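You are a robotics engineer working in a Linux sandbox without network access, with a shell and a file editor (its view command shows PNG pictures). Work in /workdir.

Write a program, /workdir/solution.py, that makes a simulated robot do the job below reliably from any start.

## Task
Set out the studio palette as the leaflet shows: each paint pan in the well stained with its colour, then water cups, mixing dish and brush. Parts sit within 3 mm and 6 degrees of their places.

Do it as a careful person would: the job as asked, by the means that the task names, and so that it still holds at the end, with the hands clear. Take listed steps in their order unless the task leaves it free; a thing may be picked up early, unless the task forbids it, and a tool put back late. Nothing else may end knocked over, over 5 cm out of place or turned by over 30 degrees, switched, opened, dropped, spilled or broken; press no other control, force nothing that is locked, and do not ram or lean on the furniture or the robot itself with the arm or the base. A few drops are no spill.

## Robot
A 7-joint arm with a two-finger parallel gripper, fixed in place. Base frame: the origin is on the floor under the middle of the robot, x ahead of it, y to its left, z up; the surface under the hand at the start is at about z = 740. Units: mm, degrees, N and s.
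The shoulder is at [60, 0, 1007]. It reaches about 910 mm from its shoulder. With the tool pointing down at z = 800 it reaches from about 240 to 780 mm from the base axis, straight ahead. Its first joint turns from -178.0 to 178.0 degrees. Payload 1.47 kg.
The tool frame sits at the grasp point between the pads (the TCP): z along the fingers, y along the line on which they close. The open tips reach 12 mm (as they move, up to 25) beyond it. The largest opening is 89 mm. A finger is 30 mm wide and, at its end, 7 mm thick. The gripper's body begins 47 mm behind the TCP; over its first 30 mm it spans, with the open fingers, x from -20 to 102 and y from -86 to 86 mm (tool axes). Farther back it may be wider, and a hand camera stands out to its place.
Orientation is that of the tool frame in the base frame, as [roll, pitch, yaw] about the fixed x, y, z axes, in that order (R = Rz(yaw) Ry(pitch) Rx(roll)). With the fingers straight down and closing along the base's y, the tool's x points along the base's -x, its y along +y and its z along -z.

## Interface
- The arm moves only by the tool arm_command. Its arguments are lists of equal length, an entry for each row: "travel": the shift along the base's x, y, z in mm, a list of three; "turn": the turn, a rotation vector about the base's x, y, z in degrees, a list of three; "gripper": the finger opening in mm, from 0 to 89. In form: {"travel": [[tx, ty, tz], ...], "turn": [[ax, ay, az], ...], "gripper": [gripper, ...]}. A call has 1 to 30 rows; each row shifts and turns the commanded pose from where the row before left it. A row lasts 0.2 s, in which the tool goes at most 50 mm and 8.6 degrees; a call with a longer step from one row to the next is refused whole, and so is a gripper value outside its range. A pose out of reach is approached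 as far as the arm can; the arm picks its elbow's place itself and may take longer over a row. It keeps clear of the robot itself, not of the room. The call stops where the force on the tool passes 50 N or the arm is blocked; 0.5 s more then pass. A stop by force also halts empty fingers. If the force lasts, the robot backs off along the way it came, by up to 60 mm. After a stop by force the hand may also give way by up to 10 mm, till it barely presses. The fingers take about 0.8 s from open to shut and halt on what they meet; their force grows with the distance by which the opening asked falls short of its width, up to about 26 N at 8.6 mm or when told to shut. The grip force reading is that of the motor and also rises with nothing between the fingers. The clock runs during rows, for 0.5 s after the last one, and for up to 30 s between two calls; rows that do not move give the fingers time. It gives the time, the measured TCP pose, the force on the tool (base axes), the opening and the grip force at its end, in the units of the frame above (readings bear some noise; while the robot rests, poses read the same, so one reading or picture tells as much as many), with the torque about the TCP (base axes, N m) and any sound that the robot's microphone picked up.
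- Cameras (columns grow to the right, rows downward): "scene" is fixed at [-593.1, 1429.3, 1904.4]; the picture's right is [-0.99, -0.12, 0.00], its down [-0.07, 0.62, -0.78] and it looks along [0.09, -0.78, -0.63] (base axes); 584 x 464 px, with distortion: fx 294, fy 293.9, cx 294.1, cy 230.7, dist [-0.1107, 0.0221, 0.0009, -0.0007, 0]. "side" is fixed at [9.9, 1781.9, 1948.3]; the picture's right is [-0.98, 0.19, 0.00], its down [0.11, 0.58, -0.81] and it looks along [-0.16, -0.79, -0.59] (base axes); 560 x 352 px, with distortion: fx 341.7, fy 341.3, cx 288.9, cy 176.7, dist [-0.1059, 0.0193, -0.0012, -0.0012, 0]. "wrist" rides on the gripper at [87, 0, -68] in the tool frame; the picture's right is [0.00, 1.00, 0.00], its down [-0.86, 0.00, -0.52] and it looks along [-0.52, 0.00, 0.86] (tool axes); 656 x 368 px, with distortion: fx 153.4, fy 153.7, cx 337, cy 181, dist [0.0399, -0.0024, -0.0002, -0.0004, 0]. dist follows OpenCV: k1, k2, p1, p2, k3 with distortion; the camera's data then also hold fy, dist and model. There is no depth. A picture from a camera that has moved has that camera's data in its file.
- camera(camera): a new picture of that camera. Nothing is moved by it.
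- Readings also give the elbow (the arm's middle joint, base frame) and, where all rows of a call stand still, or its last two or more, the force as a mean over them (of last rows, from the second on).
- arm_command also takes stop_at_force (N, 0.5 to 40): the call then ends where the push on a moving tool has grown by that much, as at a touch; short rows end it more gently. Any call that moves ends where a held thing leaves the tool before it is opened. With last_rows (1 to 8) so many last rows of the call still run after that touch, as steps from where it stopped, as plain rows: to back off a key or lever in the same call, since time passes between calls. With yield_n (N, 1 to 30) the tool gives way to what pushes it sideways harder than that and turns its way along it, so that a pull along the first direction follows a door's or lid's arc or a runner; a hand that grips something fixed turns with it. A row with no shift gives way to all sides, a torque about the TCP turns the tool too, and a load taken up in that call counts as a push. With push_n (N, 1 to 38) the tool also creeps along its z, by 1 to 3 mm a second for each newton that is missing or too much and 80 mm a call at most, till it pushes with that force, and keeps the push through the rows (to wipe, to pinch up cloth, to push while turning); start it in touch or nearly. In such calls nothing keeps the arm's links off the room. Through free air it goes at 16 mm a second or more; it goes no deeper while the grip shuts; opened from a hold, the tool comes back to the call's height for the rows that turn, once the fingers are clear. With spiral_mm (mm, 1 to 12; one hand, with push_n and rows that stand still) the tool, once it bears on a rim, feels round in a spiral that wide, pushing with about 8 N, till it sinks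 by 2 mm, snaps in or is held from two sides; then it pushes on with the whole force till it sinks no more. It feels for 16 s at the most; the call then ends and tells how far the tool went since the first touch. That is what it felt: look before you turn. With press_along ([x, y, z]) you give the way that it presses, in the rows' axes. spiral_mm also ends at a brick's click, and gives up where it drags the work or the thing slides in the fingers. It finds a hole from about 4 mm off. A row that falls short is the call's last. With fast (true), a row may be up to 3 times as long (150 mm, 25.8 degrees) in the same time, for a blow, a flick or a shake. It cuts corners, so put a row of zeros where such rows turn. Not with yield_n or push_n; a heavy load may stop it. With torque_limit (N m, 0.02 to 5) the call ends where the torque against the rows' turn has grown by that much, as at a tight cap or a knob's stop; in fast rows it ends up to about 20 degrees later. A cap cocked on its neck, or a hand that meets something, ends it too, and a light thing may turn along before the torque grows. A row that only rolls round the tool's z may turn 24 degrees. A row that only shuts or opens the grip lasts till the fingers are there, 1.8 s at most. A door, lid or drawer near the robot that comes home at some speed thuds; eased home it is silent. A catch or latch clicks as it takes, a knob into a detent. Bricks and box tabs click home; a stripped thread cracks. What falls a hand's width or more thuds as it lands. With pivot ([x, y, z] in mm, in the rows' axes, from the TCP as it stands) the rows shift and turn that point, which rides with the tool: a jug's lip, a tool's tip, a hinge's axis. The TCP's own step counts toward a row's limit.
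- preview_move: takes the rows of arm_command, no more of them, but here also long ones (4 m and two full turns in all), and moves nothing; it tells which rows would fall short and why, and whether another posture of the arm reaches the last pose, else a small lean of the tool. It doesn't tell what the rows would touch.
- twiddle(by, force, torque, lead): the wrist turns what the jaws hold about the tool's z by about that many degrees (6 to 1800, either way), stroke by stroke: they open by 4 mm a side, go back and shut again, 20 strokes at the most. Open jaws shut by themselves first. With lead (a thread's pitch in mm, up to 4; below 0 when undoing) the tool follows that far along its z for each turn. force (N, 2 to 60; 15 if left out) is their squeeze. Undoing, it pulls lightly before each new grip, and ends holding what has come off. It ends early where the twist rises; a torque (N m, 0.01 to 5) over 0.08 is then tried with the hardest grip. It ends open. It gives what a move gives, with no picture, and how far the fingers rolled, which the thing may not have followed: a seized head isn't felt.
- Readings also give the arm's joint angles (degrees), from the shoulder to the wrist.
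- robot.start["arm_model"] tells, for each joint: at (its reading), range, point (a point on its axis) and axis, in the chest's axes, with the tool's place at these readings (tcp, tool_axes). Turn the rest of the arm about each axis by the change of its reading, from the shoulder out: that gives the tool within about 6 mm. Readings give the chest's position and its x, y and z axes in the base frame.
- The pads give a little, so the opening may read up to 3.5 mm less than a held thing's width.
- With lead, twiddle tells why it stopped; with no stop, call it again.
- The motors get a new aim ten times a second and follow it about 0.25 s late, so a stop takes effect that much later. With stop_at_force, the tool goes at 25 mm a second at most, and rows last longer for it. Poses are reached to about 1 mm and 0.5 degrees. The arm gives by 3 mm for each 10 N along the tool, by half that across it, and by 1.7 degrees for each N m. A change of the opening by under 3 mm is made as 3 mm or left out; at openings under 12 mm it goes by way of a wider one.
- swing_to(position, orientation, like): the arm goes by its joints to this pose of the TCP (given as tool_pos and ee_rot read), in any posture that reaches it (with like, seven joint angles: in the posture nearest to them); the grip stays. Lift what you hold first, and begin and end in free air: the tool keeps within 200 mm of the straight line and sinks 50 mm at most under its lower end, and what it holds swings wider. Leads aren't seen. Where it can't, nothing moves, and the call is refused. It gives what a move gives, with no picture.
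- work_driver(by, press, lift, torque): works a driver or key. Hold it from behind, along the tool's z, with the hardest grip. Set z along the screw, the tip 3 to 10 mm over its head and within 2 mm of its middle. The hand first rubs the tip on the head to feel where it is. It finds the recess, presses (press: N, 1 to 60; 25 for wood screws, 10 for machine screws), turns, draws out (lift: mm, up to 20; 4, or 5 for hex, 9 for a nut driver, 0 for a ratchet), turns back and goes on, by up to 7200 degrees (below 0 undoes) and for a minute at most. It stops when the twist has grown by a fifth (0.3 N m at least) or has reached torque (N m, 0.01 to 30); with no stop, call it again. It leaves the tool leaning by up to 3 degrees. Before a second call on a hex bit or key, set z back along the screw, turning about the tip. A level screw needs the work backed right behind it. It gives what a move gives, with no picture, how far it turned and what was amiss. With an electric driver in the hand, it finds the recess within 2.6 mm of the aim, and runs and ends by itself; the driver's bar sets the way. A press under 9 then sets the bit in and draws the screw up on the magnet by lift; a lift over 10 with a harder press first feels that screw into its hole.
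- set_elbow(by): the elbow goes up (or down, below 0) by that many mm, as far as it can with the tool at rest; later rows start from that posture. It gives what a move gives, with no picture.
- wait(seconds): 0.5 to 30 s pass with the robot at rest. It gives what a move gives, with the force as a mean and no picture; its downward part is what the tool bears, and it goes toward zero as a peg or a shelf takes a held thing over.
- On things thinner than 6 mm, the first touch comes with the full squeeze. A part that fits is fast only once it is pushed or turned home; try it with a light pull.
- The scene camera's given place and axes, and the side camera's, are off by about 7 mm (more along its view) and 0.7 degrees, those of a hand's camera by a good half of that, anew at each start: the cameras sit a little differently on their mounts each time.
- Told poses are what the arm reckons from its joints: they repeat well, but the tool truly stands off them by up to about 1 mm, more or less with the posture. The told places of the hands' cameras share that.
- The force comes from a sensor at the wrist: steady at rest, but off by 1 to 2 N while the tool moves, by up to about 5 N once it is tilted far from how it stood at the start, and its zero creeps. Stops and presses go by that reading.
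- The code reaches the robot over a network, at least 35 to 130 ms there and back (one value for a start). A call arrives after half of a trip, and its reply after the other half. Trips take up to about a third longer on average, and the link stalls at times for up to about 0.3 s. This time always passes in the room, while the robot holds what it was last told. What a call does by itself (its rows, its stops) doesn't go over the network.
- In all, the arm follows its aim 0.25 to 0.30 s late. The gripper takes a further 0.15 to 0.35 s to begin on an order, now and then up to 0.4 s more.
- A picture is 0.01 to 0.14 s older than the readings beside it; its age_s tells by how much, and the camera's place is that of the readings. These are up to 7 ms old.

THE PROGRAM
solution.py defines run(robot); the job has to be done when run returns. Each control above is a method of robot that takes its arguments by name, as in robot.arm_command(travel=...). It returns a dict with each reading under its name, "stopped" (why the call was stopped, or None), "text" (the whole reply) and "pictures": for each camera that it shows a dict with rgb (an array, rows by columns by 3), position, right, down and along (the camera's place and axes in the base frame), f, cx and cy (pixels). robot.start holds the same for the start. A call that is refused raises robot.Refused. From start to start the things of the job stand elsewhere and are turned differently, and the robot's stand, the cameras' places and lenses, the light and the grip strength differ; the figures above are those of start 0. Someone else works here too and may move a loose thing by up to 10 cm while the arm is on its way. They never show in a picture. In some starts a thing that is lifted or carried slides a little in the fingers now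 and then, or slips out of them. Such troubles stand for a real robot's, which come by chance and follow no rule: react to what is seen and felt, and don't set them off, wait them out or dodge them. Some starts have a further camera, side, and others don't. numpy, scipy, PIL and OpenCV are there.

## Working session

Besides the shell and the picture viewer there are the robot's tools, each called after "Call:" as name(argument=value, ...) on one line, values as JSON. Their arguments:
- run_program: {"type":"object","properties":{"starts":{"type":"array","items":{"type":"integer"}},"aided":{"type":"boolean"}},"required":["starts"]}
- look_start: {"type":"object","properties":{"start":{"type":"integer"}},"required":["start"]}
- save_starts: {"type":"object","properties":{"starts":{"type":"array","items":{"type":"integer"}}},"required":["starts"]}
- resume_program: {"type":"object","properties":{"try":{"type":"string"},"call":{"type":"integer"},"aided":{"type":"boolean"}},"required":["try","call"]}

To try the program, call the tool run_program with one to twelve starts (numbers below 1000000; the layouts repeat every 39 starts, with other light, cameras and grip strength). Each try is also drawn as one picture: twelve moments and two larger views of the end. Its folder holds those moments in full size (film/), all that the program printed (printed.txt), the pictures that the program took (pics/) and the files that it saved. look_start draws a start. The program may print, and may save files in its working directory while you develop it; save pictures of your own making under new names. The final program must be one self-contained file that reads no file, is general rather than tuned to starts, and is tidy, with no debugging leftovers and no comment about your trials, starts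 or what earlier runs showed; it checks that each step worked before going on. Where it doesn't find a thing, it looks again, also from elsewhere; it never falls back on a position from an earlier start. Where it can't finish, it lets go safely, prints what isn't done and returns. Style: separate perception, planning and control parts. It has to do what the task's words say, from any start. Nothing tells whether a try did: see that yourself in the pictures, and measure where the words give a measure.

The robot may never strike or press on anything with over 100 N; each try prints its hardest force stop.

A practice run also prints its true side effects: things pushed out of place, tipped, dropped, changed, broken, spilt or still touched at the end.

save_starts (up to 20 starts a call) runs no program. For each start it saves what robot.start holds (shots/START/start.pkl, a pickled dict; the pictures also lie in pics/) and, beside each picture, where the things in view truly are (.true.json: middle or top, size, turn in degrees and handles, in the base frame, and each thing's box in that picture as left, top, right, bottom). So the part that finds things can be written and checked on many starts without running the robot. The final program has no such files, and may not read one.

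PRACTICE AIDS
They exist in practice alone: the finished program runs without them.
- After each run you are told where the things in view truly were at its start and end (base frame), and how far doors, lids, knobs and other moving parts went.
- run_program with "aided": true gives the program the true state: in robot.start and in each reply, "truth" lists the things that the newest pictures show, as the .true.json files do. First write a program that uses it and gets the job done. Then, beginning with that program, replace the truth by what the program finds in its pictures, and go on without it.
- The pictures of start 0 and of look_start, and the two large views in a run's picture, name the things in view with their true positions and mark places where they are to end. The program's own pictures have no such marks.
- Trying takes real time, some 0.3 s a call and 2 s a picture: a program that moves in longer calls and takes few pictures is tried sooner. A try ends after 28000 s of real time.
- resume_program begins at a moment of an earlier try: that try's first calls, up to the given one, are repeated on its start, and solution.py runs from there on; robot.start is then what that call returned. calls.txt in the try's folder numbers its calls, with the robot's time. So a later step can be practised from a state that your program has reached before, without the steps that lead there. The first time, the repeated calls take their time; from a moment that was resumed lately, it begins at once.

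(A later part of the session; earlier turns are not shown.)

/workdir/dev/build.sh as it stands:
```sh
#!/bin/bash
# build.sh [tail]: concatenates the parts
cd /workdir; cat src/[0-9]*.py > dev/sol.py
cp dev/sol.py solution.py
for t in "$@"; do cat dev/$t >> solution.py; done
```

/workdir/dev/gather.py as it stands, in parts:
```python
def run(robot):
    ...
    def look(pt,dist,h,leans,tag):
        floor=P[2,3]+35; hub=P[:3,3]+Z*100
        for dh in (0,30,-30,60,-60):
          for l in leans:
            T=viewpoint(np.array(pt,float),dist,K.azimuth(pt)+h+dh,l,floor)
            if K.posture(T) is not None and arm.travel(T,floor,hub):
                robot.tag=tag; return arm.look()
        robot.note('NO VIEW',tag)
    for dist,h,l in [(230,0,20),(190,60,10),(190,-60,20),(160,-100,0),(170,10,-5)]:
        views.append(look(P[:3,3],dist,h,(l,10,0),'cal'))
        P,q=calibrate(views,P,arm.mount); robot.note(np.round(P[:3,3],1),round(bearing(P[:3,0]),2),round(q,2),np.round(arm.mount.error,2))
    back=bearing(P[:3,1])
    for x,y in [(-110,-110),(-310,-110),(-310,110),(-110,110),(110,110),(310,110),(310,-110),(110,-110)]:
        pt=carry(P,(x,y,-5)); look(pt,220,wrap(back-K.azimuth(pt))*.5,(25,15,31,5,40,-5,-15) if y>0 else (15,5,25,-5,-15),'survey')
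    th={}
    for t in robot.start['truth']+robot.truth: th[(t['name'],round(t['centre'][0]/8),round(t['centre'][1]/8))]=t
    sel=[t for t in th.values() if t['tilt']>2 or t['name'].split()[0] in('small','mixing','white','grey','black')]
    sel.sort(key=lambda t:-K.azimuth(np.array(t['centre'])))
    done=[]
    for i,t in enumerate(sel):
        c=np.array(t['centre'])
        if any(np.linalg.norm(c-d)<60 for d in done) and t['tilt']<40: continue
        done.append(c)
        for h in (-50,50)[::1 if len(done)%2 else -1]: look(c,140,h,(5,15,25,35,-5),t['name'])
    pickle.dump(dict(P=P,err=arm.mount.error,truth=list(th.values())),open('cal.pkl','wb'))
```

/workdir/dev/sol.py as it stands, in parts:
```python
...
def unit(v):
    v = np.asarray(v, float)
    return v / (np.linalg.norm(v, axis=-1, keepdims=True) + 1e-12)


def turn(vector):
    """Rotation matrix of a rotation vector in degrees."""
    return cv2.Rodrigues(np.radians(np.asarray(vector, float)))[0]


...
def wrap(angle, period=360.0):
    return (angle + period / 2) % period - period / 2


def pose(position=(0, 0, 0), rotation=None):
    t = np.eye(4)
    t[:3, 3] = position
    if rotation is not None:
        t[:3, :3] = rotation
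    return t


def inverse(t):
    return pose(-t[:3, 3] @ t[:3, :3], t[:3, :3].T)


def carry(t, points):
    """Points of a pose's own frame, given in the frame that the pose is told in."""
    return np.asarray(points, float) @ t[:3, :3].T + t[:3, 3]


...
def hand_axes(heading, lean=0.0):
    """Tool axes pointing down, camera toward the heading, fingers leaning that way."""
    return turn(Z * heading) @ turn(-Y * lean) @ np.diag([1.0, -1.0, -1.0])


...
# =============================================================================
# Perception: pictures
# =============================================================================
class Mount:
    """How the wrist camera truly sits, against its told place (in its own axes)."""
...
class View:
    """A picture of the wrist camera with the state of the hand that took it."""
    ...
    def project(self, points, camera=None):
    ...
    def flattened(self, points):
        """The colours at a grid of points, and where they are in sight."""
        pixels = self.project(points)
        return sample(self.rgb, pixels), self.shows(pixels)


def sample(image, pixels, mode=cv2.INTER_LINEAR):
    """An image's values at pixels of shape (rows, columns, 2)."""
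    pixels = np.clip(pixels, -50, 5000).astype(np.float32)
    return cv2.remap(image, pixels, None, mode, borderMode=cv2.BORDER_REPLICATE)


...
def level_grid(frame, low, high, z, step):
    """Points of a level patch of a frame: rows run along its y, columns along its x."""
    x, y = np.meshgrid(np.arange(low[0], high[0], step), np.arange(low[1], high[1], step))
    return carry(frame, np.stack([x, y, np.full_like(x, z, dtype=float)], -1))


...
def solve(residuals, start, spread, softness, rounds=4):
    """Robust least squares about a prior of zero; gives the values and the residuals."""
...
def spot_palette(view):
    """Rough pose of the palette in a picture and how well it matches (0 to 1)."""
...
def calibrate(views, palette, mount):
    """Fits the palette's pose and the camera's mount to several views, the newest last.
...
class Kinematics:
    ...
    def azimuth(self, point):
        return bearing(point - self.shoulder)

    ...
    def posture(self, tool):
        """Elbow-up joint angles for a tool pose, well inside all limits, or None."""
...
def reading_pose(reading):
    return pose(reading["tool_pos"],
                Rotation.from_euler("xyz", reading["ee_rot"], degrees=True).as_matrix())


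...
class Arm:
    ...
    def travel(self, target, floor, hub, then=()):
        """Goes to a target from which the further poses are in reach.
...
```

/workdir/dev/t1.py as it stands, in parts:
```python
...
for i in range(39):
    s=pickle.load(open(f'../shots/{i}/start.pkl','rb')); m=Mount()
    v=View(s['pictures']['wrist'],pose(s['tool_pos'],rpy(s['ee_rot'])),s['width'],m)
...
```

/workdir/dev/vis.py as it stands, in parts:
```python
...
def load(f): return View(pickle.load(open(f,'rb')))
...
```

```bash
cd /workdir; ls runs; cut -c1-200 runs/*_start2/log.txt | grep -v shot | head -60 | sed 's/ F \[[^]]*\]//'; tail -qn2 runs/*_start[14]/log.txt | cut -c1-100
```

```text
002_start1
004_start0
005_start0
006_start1
006_start2
006_start4
  #2 4s arm_c 17  [287.0, 393.6, 897.5] [-179.9, -19.9, 59.8] w 88.7 0.0 q [53, -8, 7, 146, 2, 23, -2] 
[292.2 407.3 765.2] -44.94 0.99 [ 1.02 -1.04 -1.78  0.04  0.    0.07]
  #5 8s arm_c 9  [295.2, 402.6, 861.2] [-179.8, -10.0, 120.3] w 88.7 0.1 q [53, 5, 4, 131, 14, 40, -74] 
[292.9 407.5 761.7] -44.65 0.99 [ 1.16 -1.79  1.29  0.13  0.08 -0.23]
  #8 11s arm_c 17  [271.0, 407.7, 856.1] [-179.8, -20.1, 0.0] w 88.7 0.1 q [66, 4, 3, 135, -32, 38, 93] 
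[292.4 407.5 763.7] -44.76 0.99 [ 0.64 -1.41 -0.55  0.09  0.1  -0.1 ]
  #11 14s arm_c 6  [289.7, 411.4, 834.7] [179.9, -0.1, -39.8] w 88.7 0.0 q [65, 11, -5, 127, 1, 42, 100] 
[292.2 407.5 765.2] -44.7 0.98 [ 0.27 -1.03 -2.09  0.07  0.16 -0.14]
  #14 17s arm_c 15  [294.9, 415.1, 843.3] [180.0, 5.0, 70.4] w 88.7 0.0 q [52, 14, 9, 120, -4, 51, -7] 
[292.2 407.6 764.4] -44.78 0.98 [ 0.3  -1.22 -1.25  0.08  0.14 -0.08]
  #17 20s arm_c 4  [135.4, 402.4, 883.1] [-180.0, -15.3, 62.2] w 88.7 0.1 q [61, -14, 20, 151, -1, 28, 20] 
  #20 22s arm_c 5  [-5.8, 543.5, 882.8] [179.7, -14.7, 71.0] w 88.7 0.0 q [73, 14, 27, 120, -23, 37, 44] 
  #23 24s arm_c 5  [139.1, 681.0, 880.8] [180.0, -24.9, 63.9] w 88.7 0.0 q [71, 34, 17, 94, -32, 33, 44] 
  #26 26s arm_c 5  [278.1, 541.5, 880.5] [-179.8, -25.1, 56.6] w 88.7 0.0 q [52, 16, 16, 122, -26, 20, 33] 
  #29 28s arm_c 5  [429.9, 390.1, 880.4] [-179.9, -25.1, 45.9] w 88.7 0.1 q [30, 8, 16, 134, -7, 14, 6] 
  #32 30s arm_c 5  [569.8, 253.3, 880.7] [-179.8, -25.0, 35.8] w 88.7 0.1 q [13, 13, 14, 126, 6, 16, -16] 
  #35 32s arm_c 5  [431.4, 108.5, 883.1] [-180.0, -15.1, 30.8] w 88.7 0.1 q [6, -18, 9, 154, 14, 29, -26] 
  #38 34s arm_c 5  [290.0, 249.1, 883.5] [179.6, -15.1, 46.0] w 88.7 0.0 q [26, -31, 25, 163, 22, 32, -14] 
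  #41 36s arm_c 8  [31.3, 381.3, 814.3] [179.8, -5.2, 42.6] w 88.7 0.0 q [18, -10, 80, 149, 11, 31, 46] 
  #44 40s arm_c 16  [55.5, 382.6, 813.9] [-179.8, -5.2, 142.5] w 88.7 0.1 q [34, -3, 56, 149, 14, 31, -64] 
  #47 42s arm_c 7  [158.4, 620.0, 816.7] [-179.9, -4.8, 132.6] w 88.7 0.1 q [53, 44, 35, 89, -25, 53, -38] 
  #50 46s arm_c 14  [129.8, 624.7, 817.0] [179.9, -5.1, 32.2] w 88.7 0.0 q [75, 38, 12, 90, -15, 51, 62] 
  #53 48s arm_c 9  [97.7, 292.0, 813.3] [179.9, -5.0, 30.5] w 88.7 0.0 q [71, -20, 16, 166, 2, 30, 54] 
  #56 52s arm_c 16  [118.6, 288.4, 814.1] [-180.0, -5.2, 130.5] w 88.7 0.0 q [90, -20, -15, 166, -2, 30, -54] 
  #59 55s arm_c 12  [225.6, 681.4, 814.2] [179.8, -5.2, 127.7] w 88.7 0.1 q [82, 55, -13, 61, 16, 62, -60] 
  #62 59s arm_c 16  [200.7, 686.6, 814.2] [179.8, -5.0, 27.5] w 88.7 0.1 q [98, 60, -34, 60, 28, 65, 40] 
  #65 62s arm_c 14  [589.8, 366.1, 814.1] [179.9, -4.9, -16.1] w 88.7 0.0 q [68, 52, -46, 83, 37, 58, 32] 
  #68 66s arm_c 16  [602.3, 348.4, 814.1] [179.9, -4.9, 83.8] w 88.7 0.0 q [50, 44, -26, 84, 26, 55, -67] 
  #71 69s arm_c 6  [481.0, 240.0, 813.7] [-180.0, -4.9, 81.2] w 88.7 0.2 q [58, 17, -30, 127, 20, 37, -68] 
  #74 73s arm_c 16  [467.2, 262.0, 814.3] [179.9, -5.1, -18.7] w 88.7 0.2 q [86, 23, -53, 127, 24, 38, 36] 
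  #77 74s arm_c 5  [623.1, 256.8, 818.6] [-179.9, -5.0, -26.8] w 88.7 0.1 q [60, 45, -44, 92, 32, 54, 34] 
  #80 78s arm_c 14  [634.3, 231.6, 819.1] [179.7, -5.1, 73.3] w 88.7 0.0 q [39, 38, -22, 92, 23, 51, -66] 
  #83 80s arm_c 4  [577.8, 128.5, 814.2] [179.8, -5.0, 65.2] w 88.7 0.1 q [40, 25, -28, 116, 23, 42, -69] 
  #86 83s arm_c 16  [572.2, 149.8, 813.8] [180.0, -5.1, -34.8] w 88.7 0.0 q [64, 33, -50, 115, 31, 44, 32] 
  #74 75s arm_c 16  [545.0, -40.6, 813.6] [179.9, -4.8, -56.2] F [-0.1, 0.3, 0.6] w 88.7 0.0 q [9, 1
  #75 shot 24 orange paint pan
  #80 80s arm_c 16  [367.2, -358.4, 814.3] [179.8, -5.1, 2.0] F [0.2, 0.4, -0.1] w 88.8 0.0 q [-87, 
  #81 shot 26 green paint pan
```

```bash
cd /workdir/dev; cat > data.py <<'E'
from sol import *
import sol, pickle, glob, time
np.set_printoptions(suppress=True,linewidth=200)
def shots(run,mount=None):
    if mount is None:
        mount=Mount(); mount.error=pickle.load(open(run+'/cal.pkl','rb'))['err']
    out=[]
    with open(run+'/shots.pkl','rb') as f:
        while True:
            try: d=pickle.load(f)
            except EOFError: break
            d['rgb']=cv2.imdecode(d['rgb'],1)
            v=View(d,reading_pose(d),d['width'],mount); v.tag=d['tag']; v.truth=d['truth']; v.call=d['call']; out.append(v)
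    return out
def cal(run): return pickle.load(open(run+'/cal.pkl','rb'))
def crop(v,pt,r=36,s=4):
    u=v.project(np.array(pt,float)); M=np.array([[s,0,r*s-u[0]*s],[0,s,r*s-u[1]*s]])
    return np.ascontiguousarray(np.clip(cv2.warpAffine(v.rgb,M,(2*r*s,2*r*s),flags=cv2.INTER_CUBIC),0,255).astype(np.uint8)[:,:,::-1]),M
def sheet(ims,cols,name='a'):
    ims=list(ims)
    while len(ims)%cols: ims.append(ims[0]*0)
    cv2.imwrite(f'/workdir/view/{name}.png',np.vstack([np.hstack(ims[i:i+cols]) for i in range(0,len(ims),cols)]))
def label(im,t,y=12): cv2.putText(im,t,(2,y),0,.42,(0,0,0),3); cv2.putText(im,t,(2,y),0,.42,(0,255,255),1); return im
E
python3 - <<'E'
from data import *
ims=[]
for n in (1,2,4):
    run=f'../runs/006_start{n}'; V=shots(run); C=cal(run)
    for v in V[13:]:
        ts=[t for t in C['truth'] if t['name']==v.tag]
        t=min(ts,key=lambda t:np.linalg.norm(v.project(np.array(t['centre']))-(337,181)))
        if 'dish' in v.tag or (t['tilt']==0 and 'black' in v.tag): continue
        ims.append(label(crop(v,t['centre'],35,4)[0],f"{n} {v.tag[:6]} {t['tilt']}"))
print(len(ims)); sheet(ims[:35],7)
E
```

```text
34
```

View /workdir/view/a.png

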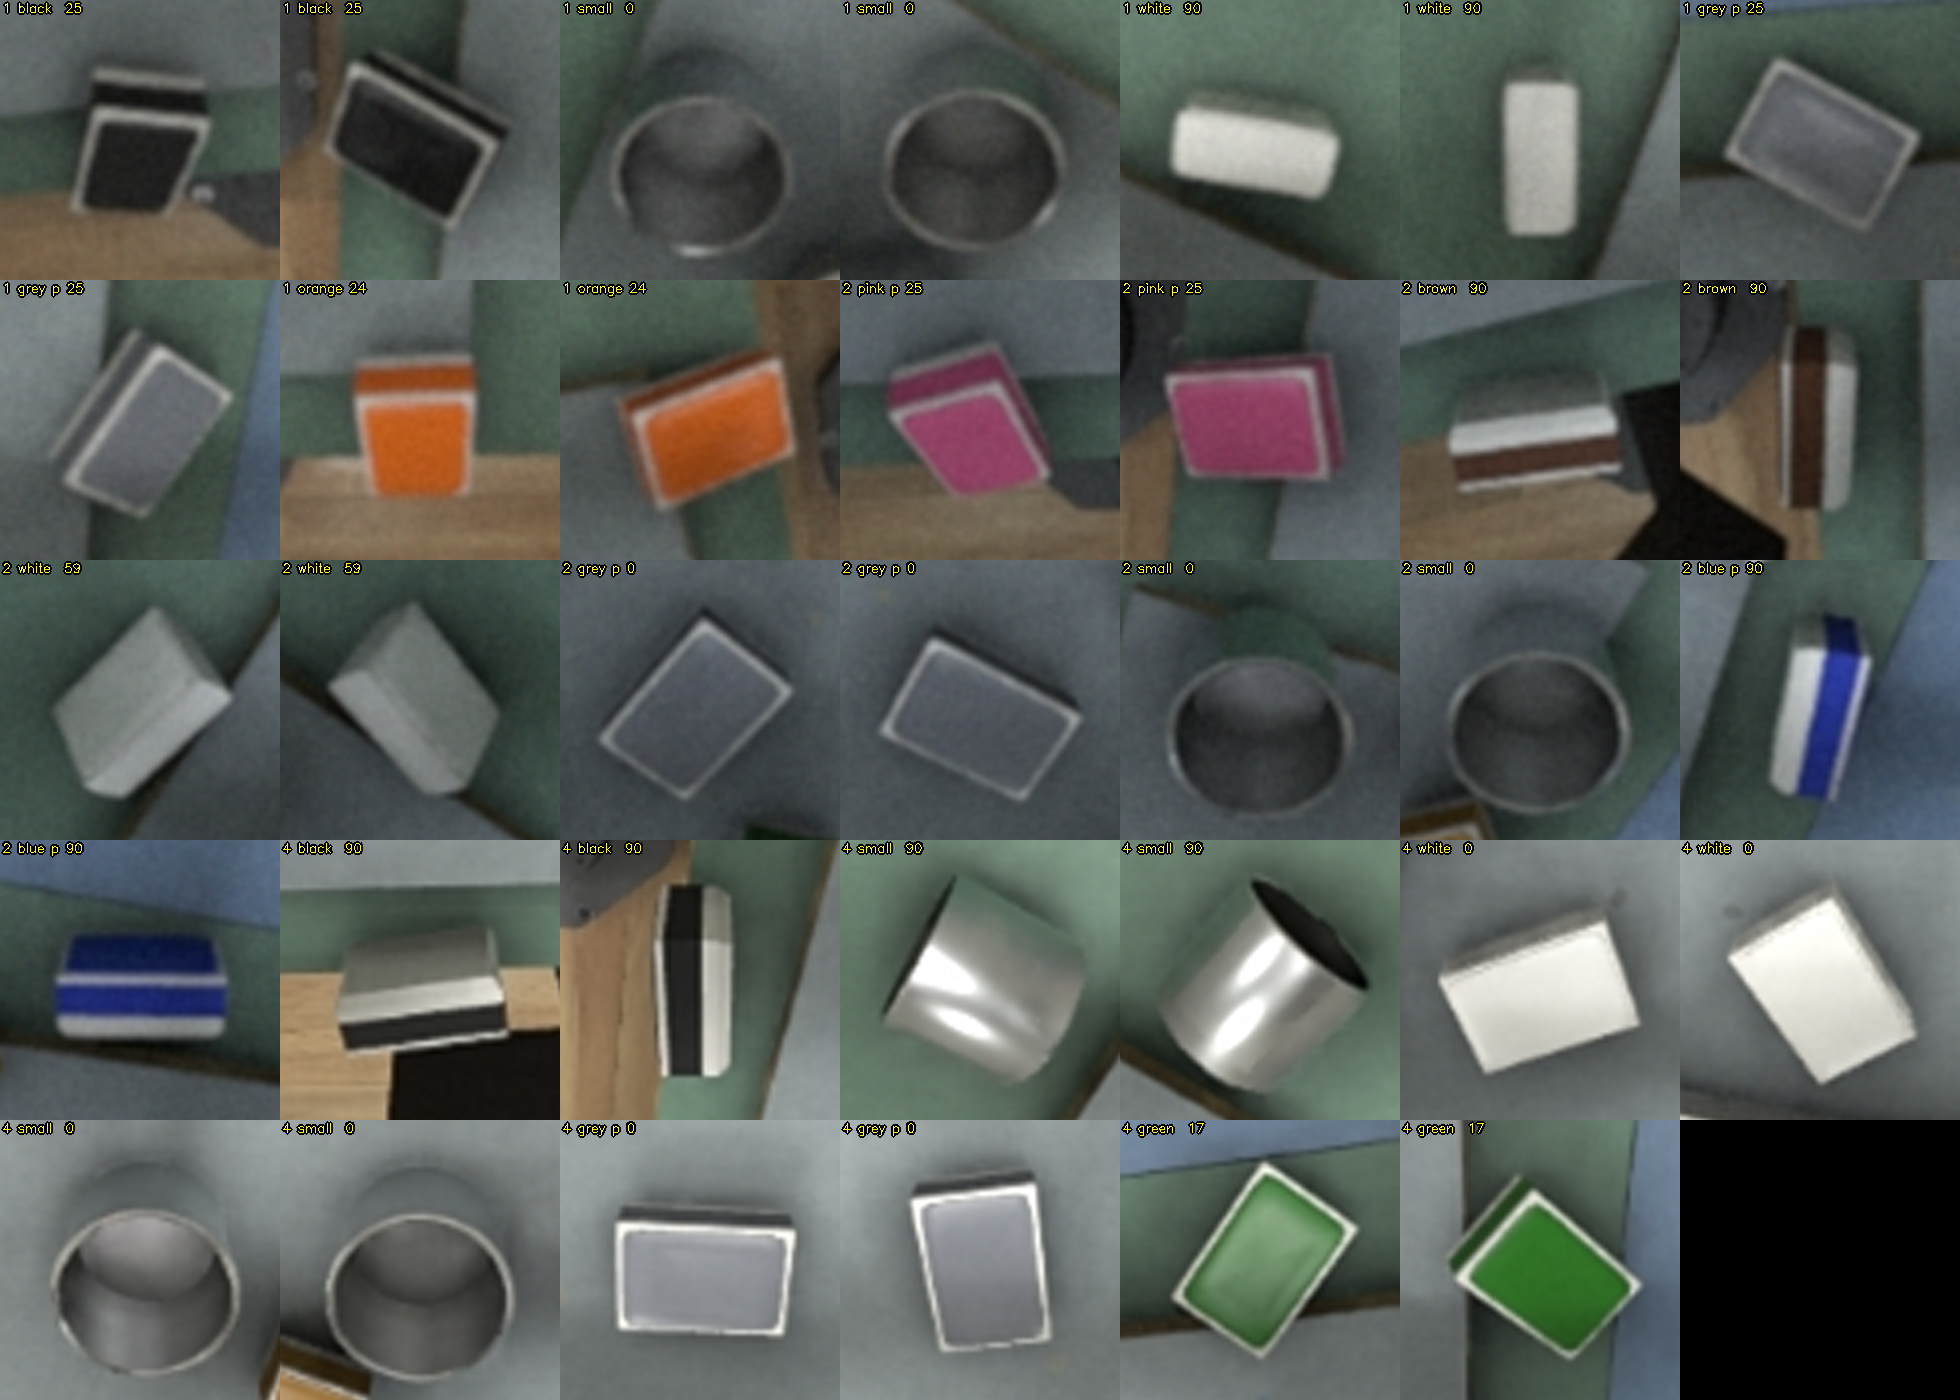

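```bash
cd /workdir/dev; python3 - <<'E'
from data import *
ims=[]
for n in (1,2,4):
    run=f'../runs/006_start{n}'; V=shots(run); C=cal(run); P=C['P']
    G=level_grid(P,(-560,-300),(560,400),-14,1.2)
    best=np.full(G.shape[:2],1e9); out=np.zeros(G.shape,np.float32)
    for v in V[5:13]:
        c,ok=v.flattened(G); d=np.linalg.norm((G-v.eye)[...,:2],axis=2)+1e6*~ok
        m=d<best; out[m]=c[m]; best[m]=d[m]
    out[best>1e5]=0
    im=np.ascontiguousarray(out[::-1,:,::-1].astype(np.uint8))
    for x in range(-500,501,100): label2=cv2.putText(im,str(x),(int((x+560)/1.2),10),0,.4,(0,0,255))
    for y in range(-200,301,100): label2=cv2.putText(im,str(y),(0,int((400-y)/1.2)),0,.4,(0,0,255))
    ims.append(im)
# all parts in palette frame
import json
im=ims[0]*0+255; pts=[]
for i in range(39):
    s=pickle.load(open(f'../shots/{i}/start.pkl','rb')); m=Mount()
    v=View(s['pictures']['wrist'],reading_pose(s),s['width'],m); T,sc=spot_palette(v); T,q=calibrate([v],T,m)
    for f in glob.glob(f'../shots/{i}/pics/*.true.json'):
        for t in json.load(open(f))['things']:
            p=carry(inverse(T),t['centre']); pts.append(p)
            cv2.circle(im,(int((p[0]+560)/1.2),int((400-p[1])/1.2)),3,(255,0,0) if 'cup' in t['name'] else (0,160,0) if 'dish' in t['name'] else (0,0,255) if t['tilt']>45 else (0,160,255) if t['tilt']>5 else (0,0,0),-1)
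print(np.min(pts,0),np.max(pts,0))
sheet(ims+[im],2)
E
```

```text
[-400.92445232 -209.20493201  -23.61510242] [409.73001463 216.3558384   12.3095526 ]
```

View /workdir/view/a.png

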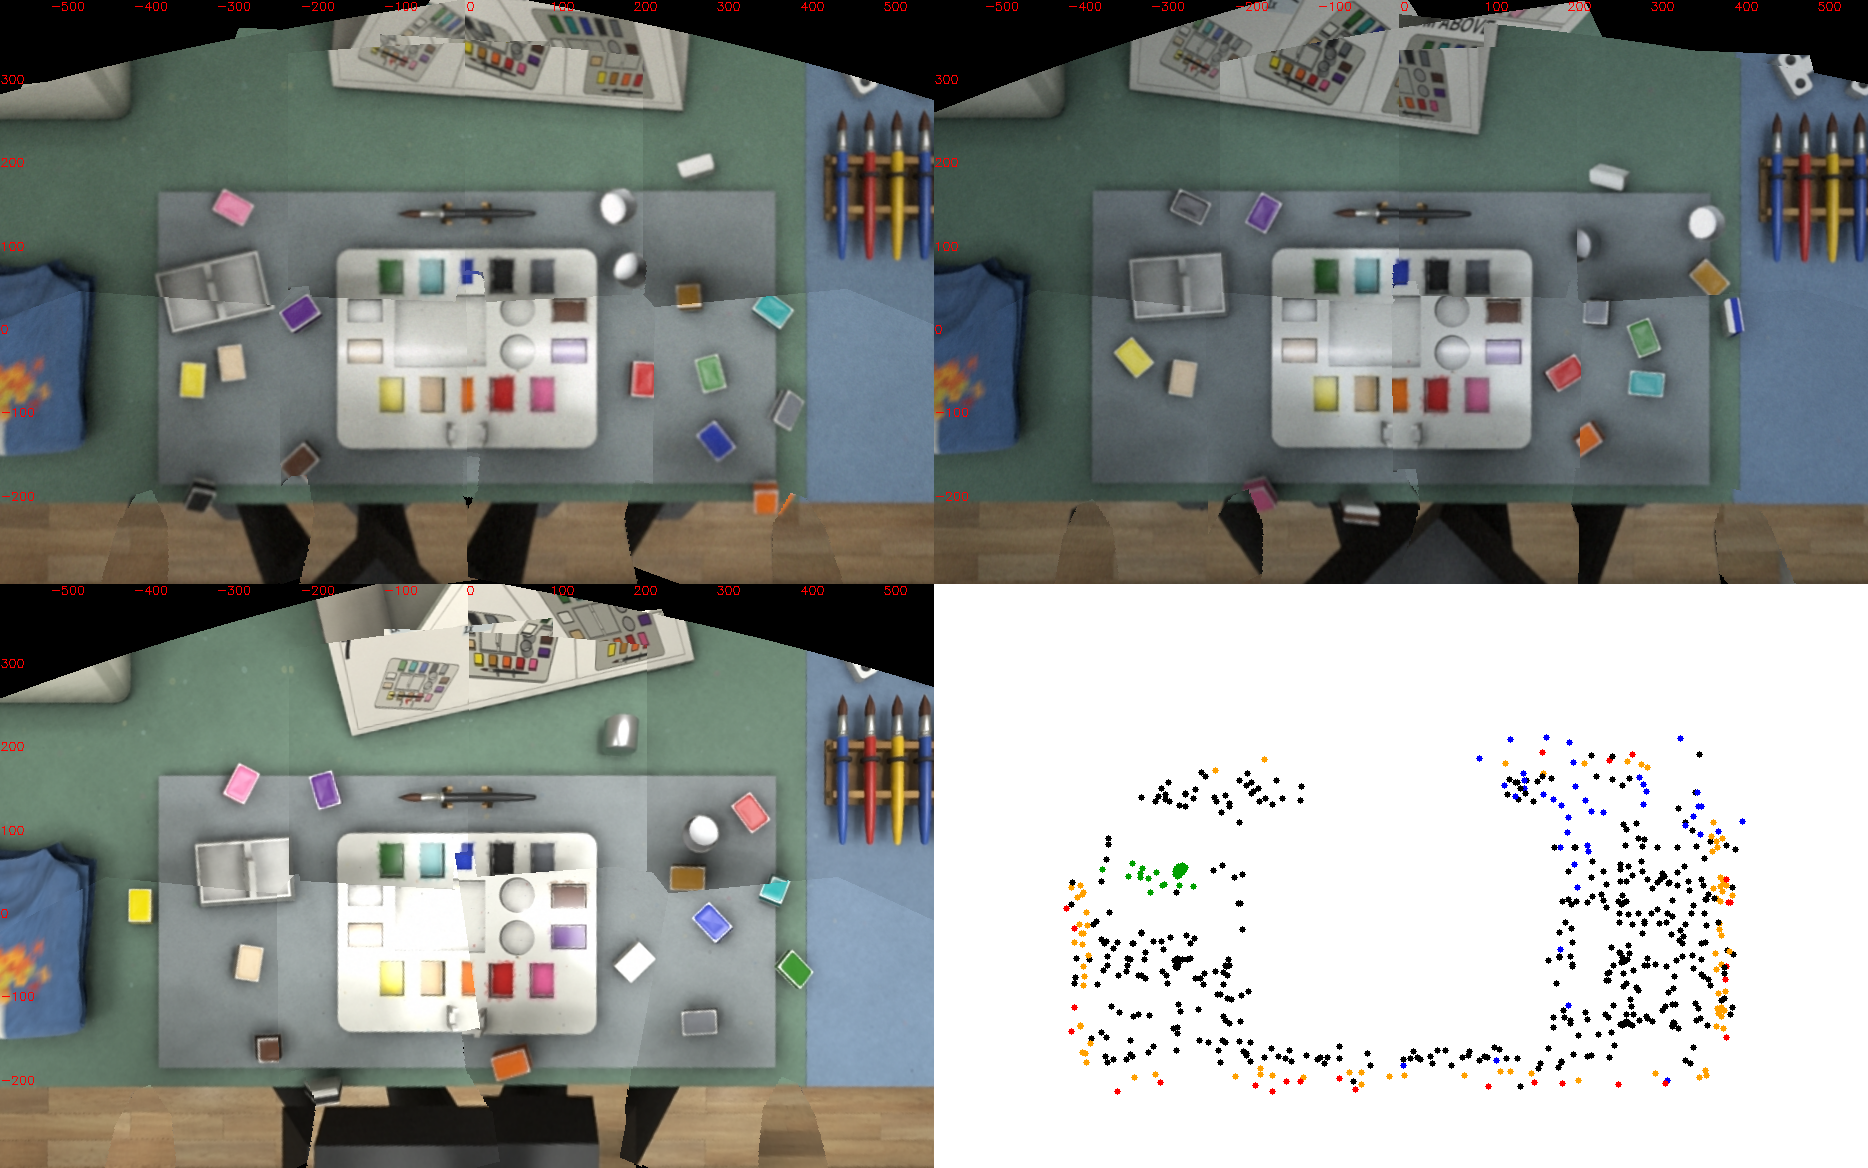

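```bash
cd /workdir/dev; python3 - <<'E'
from data import *
run='../runs/006_start4'; V=shots(run); C=cal(run); P=C['P']; print(np.round(P[:3,3],1),C['err'])
ims=[]
for v in V[13:]:
    if 'dish' in v.tag: ims.append(crop(v,(500,295,766),80,3)[0])
m=Mount(); x=np.load('ba0.npy'); m.error=np.r_[x[:3],np.degrees(x[3:6]/100)]
def L(n):
    d=pickle.load(open(f'../runs/005_start0/{n}.pkl','rb')); return View(d,reading_pose(d),d['width'],m)
P0=pose(x[7:10],turn(Z*x[10]))
ims.append(crop(L('p07'),(479,430,766),80,3)[0]) if 0 else None
ims.append(crop(L('p13'),(479,430,766),80,3)[0])
ims.append(crop(L('p13'),carry(P0,(0,145,0)),120,2)[0])
for n,xx in (('p12',-28),('p12',28),('p11',0),('p03',0)):
    ims.append(crop(L(n),carry(P0,(xx,-112,8)),24 if xx else 48,10 if xx else 5)[0])
sheet(ims,4)
E
```

```text
[443.9  30.1 764.4] [ 2.78254287  1.24505232  1.22100443 -0.03072681  0.05387366 -0.16965758]
```

View /workdir/view/a.png

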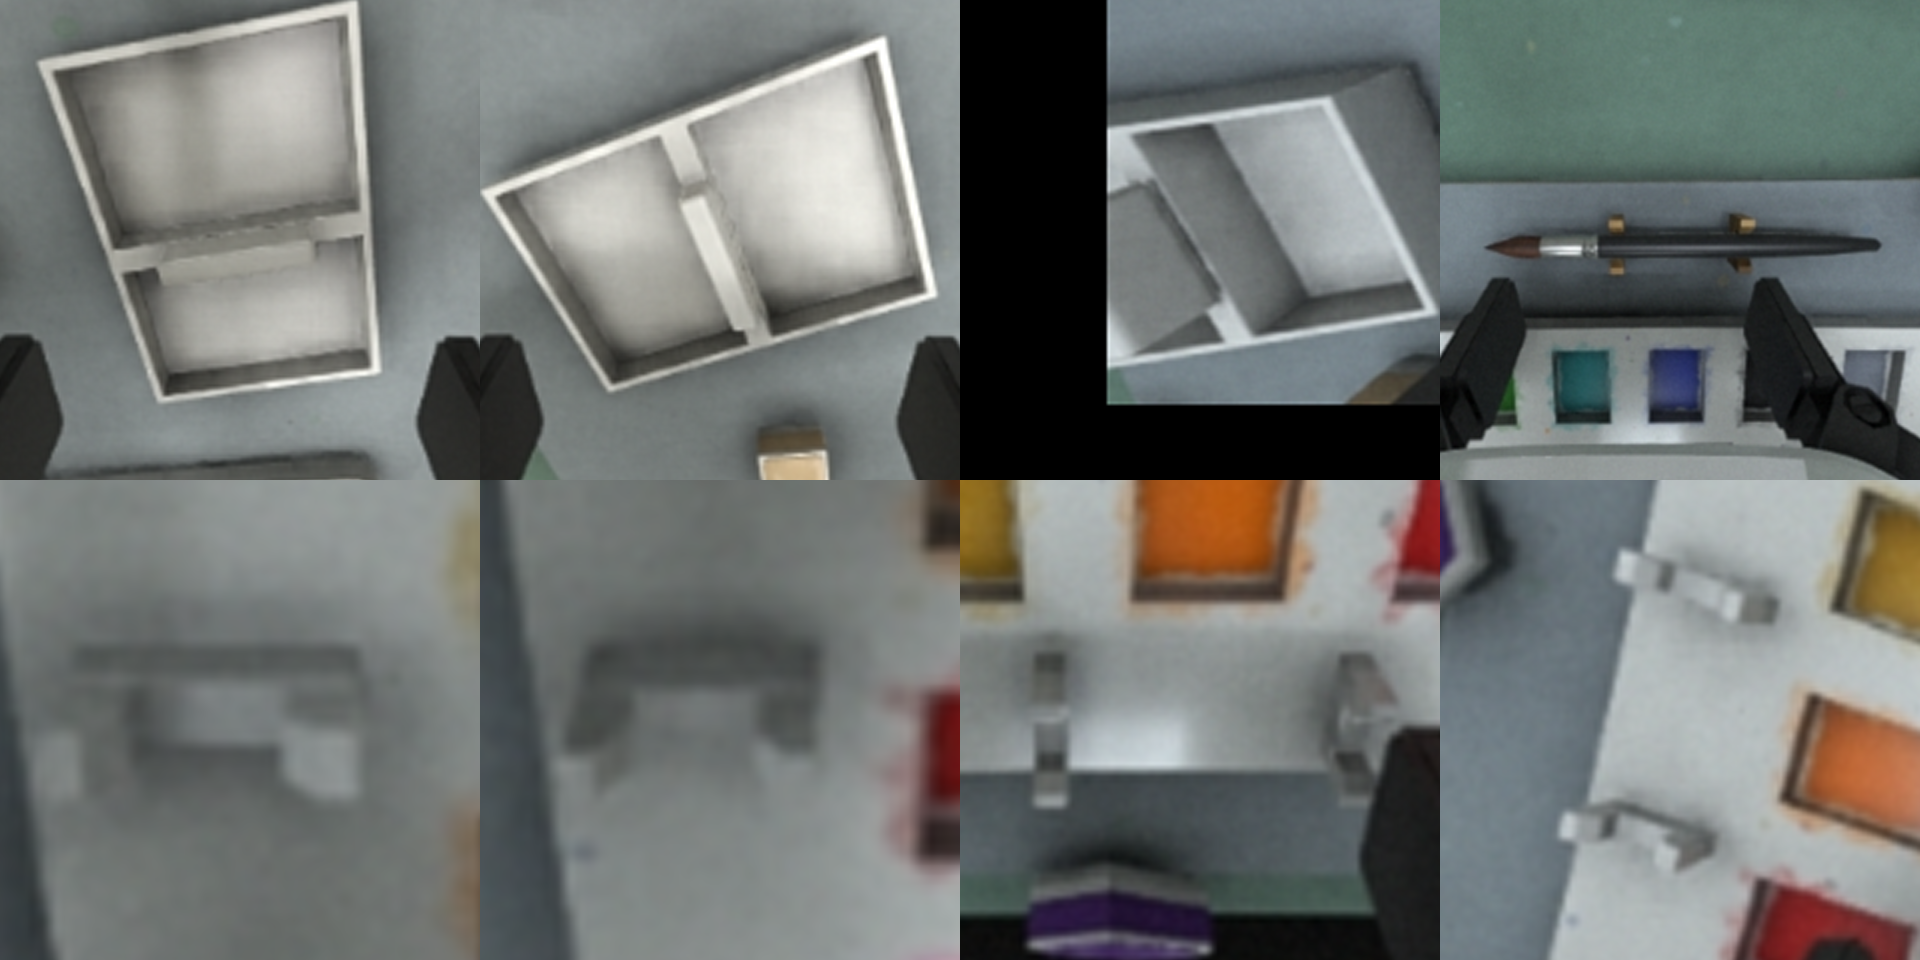

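```bash
cd /workdir/dev; cat >> data.py <<'E'
def ray(v,u):
    K=np.array([[v.focal[0],0,v.middle[0]],[0,v.focal[1],v.middle[1]],[0,0,1]])
    x=cv2.undistortPointsIter(np.array([[u]],float),K,np.array(v.distortion,float),None,None,(3,50,1e-6))[0,0]
    return unit(v.camera[:3,:3]@np.r_[x,1])
def uncrop(M,p): return (np.array(p,float)-M[:,2])/M[0,0]
def onz(v,u,z): d=ray(v,u); return v.eye+d*(z-v.eye[2])/d[2]
def tri(obs):
    A=np.zeros((3,3));b=np.zeros(3)
    for v,u in obs: d=ray(v,u); Q=np.eye(3)-np.outer(d,d); A+=Q; b+=Q@v.eye
    return np.linalg.solve(A,b)
E
python3 - <<'E'
from data import *
run='../runs/006_start4'; V=shots(run); C=cal(run)
A,B=[v for v in V[13:] if 'dish' in v.tag]; MA=crop(A,(500,295,766),80,3)[1]; MB=crop(B,(500,295,766),80,3)[1]
D=inverse(pose((500,295,751),turn(Z*-86)))
for z in (765,767,769):
    print(z,[np.round(carry(D,onz(A,uncrop(MA,p),z))[:2],1).tolist() for p in [(39,62),(357,1),(381,372),(159,402),(57,70),(346,14),(112,250),(120,270)]])
    print(z,[np.round(carry(D,onz(B,uncrop(MB,p),z))[:2],1).tolist() for p in [(1,191),(405,37),(457,296),(130,391),(181,136),(208,126)]])
print([np.round(carry(D,onz(B,uncrop(MB,p),781))[:2],1).tolist() for p in [(200,200),(223,193),(268,328),(253,331)]])
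print([np.round(carry(D,onz(A,uncrop(MA,p),781))[:2],1).tolist() for p in [(160,265),(313,240),(313,262),(163,285)]])
m=Mount(); x=np.load('ba0.npy'); m.error=np.r_[x[:3],np.degrees(x[3:6]/100)]
def L(n):
    d=pickle.load(open(f'../runs/005_start0/{n}.pkl','rb')); return View(d,reading_pose(d),d['width'],m)
P0=pose(x[7:10],turn(Z*x[10])); I=inverse(P0)
a,b,c=L('p12'),L('p11'),L('p03')
Ma=crop(a,carry(P0,(-28,-112,8)),24,10)[1];Mb=crop(b,carry(P0,(0,-112,8)),48,5)[1];Mc=crop(c,carry(P0,(0,-112,8)),48,5)[1]
f=lambda o:np.round(carry(I,tri(o)),1)
print('front prong top',f([(a,uncrop(Ma,(60,765))-[0,48]),(b,uncrop(Mb,(91,315))),(c,uncrop(Mc,(188,86)))]))
print('back prong top',f([(a,uncrop(Ma,(335,285))),(b,uncrop(Mb,(91,233))),(c,uncrop(Mc,(291,123)))]))
print('base',[np.round(carry(I,onz(a,uncrop(Ma,p),P0[2,3])),1) for p in [(75,168),(358,170)]],[np.round(carry(I,onz(b,uncrop(Mb,p),P0[2,3])),1) for p in [(74,173),(106,173),(376,174),(408,174)]])
for z in (3,5,7): print('saddle',z,[np.round(carry(I,onz(a,uncrop(Ma,p),P0[2,3]+z)),1) for p in [(135,207),(283,207),(135,265),(283,265)]])
# brush: ortho at heights from several views
ims=[]
for n in ('p13','p14','p02','p09'):
  for z in (-2,):
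    G=level_grid(P0,(-95,122),(95,168),z,.2); ims.append(np.ascontiguousarray(np.clip(sample(L(n).rgb,L(n).project(G),cv2.INTER_CUBIC)*1.4,0,255)[::-1,:,::-1].astype(np.uint8))); print(n,np.round(carry(I,L(n).eye)))
sheet(ims,2)
E
```

```text
765 [[-57.5, -41.4], [-57.5, 39.5], [60.0, 39.8], [60.0, -41.3], [-55.0, -37.6], [-55.2, 36.6], [-3.0, -39.6], [4.2, -39.3]]
765 [[-59.6, 37.8], [58.4, 37.7], [58.5, -43.1], [-59.0, -43.2], [-4.3, 34.7], [3.8, 34.7]]
767 [[-57.5, -40.5], [-57.5, 39.1], [58.1, 39.4], [58.1, -40.5], [-55.1, -36.8], [-55.2, 36.3], [-3.9, -38.8], [3.2, -38.4]]
767 [[-58.3, 38.1], [57.9, 37.9], [58.0, -41.5], [-57.7, -41.7], [-3.8, 35.0], [4.1, 35.0]]
769 [[-57.6, -39.7], [-57.5, 38.6], [56.3, 39.0], [56.3, -39.6], [-55.1, -36.0], [-55.3, 35.9], [-4.7, -38.0], [2.2, -37.6]]
769 [[-57.0, 38.4], [57.4, 38.2], [57.5, -40.0], [-56.4, -40.1], [-3.4, 35.3], [4.4, 35.3]]
[[-2.8, 20.6], [3.5, 20.3], [0.5, -23.2], [-4.1, -22.7]]
[[-3.3, -21.5], [-3.5, 20.8], [3.1, 20.1], [3.1, -22.3]]
front prong top [ -27.7 -125.1   13.8]
back prong top [ -27.7 -104.3   14.6]
base [array([ -30.4, -126.4,    0. ]), array([ -30.2, -102.8,    0. ])] [array([ -30.5, -102.8,    0. ]), array([ -24.6, -102.8,    0. ]), array([  25.4, -102.9,    0. ]), array([  31.3, -102.9,    0. ])]
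saddle 3 [array([ -28.3, -121.2,    3. ]), array([ -28.3, -108.9,    3. ]), array([ -22.8, -121.7,    3. ]), array([ -22.8, -109.2,    3. ])]
saddle 5 [array([ -29.4, -120.7,    5. ]), array([ -29.4, -108.7,    5. ]), array([ -24. , -121.3,    5. ]), array([ -23.9, -109. ,    5. ])]
saddle 7 [array([ -30.4, -120.3,    7. ]), array([ -30.5, -108.5,    7. ]), array([ -25.1, -120.8,    7. ]), array([ -25.1, -108.8,    7. ])]
p13 [-20. 179. 132.]
p14 [ 47. 166. 116.]
p02 [-19.  -6. 180.]
p09 [-91.  57. 139.]
```

View /workdir/view/a.png

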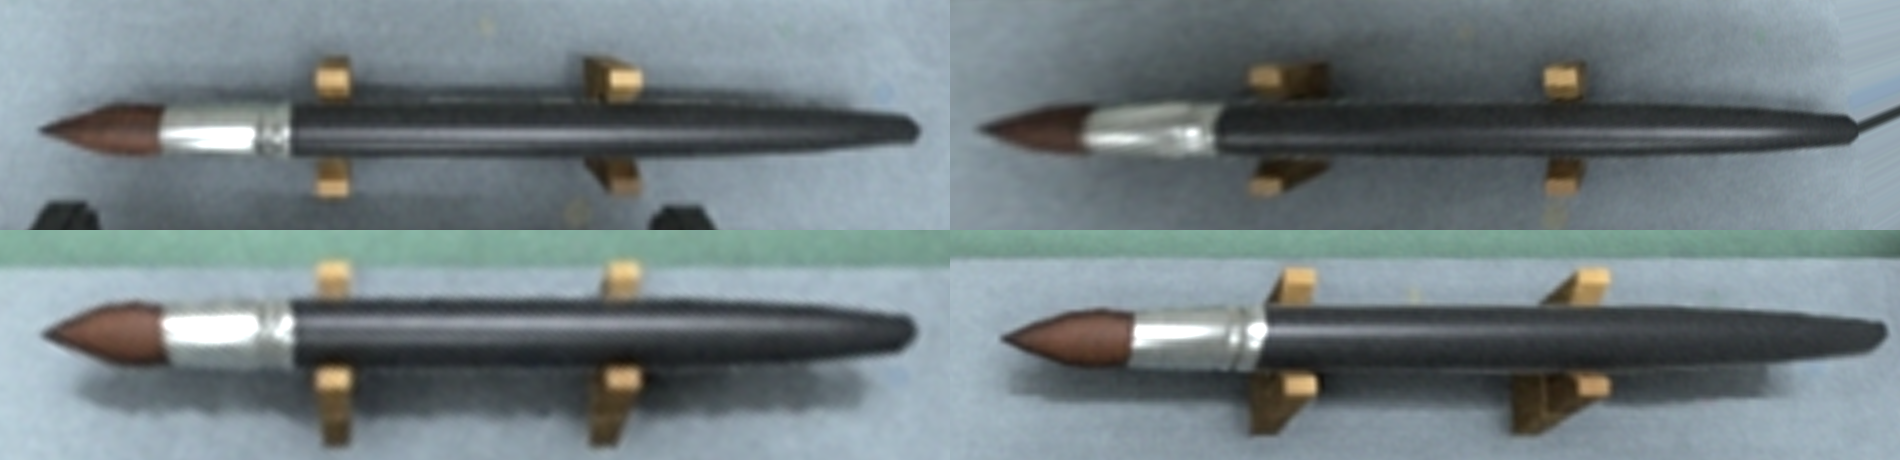

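```bash
cd /workdir; python3 - <<'E'
s=open('dev/gather.py').read()
a=s.index("    for x,y in [(-110"); b=s.index("    th={}")
s=s[:a]+'''    for i,(x,y) in enumerate([(-170,-130),(-350,-130),(-350,0),(-330,140),(-170,150),(0,160),(170,160),(340,140),(370,0),(210,0),(350,-140),(180,-140),(0,-150)]):
        pt=carry(P,(x,y,-5)); look(pt,190,wrap(back-K.azimuth(pt))*.5,(15,25,5,35,-5,-15),'survey')
'''+s[b:]
s=s.replace("[(230,0,20),(190,60,10),(190,-60,20),(160,-100,0),(170,10,-5)]","[(230,0,20),(190,60,35),(170,110,0),(190,-50,30),(160,-110,-5)]")
s=s.replace("in('small','mixing','white','grey','black')","in('small','white')")
s=s.replace("    pickle.dump(dict(P","""    if abs(back)<10 and P[1,3]<50:
        for y in (0,-80):
            T=pose(carry(P,(y+100,170,130)),hand_axes(back,60))
            if K.posture(T) is not None and arm.travel(T,P[2,3]+35,P[:3,3]+Z*100): robot.tag='leaf'; arm.look()
    pickle.dump(dict(P""")
open('dev/gather.py','w').write(s)
E
dev/build.sh log.py gather.py
```

```text
(no output)
```

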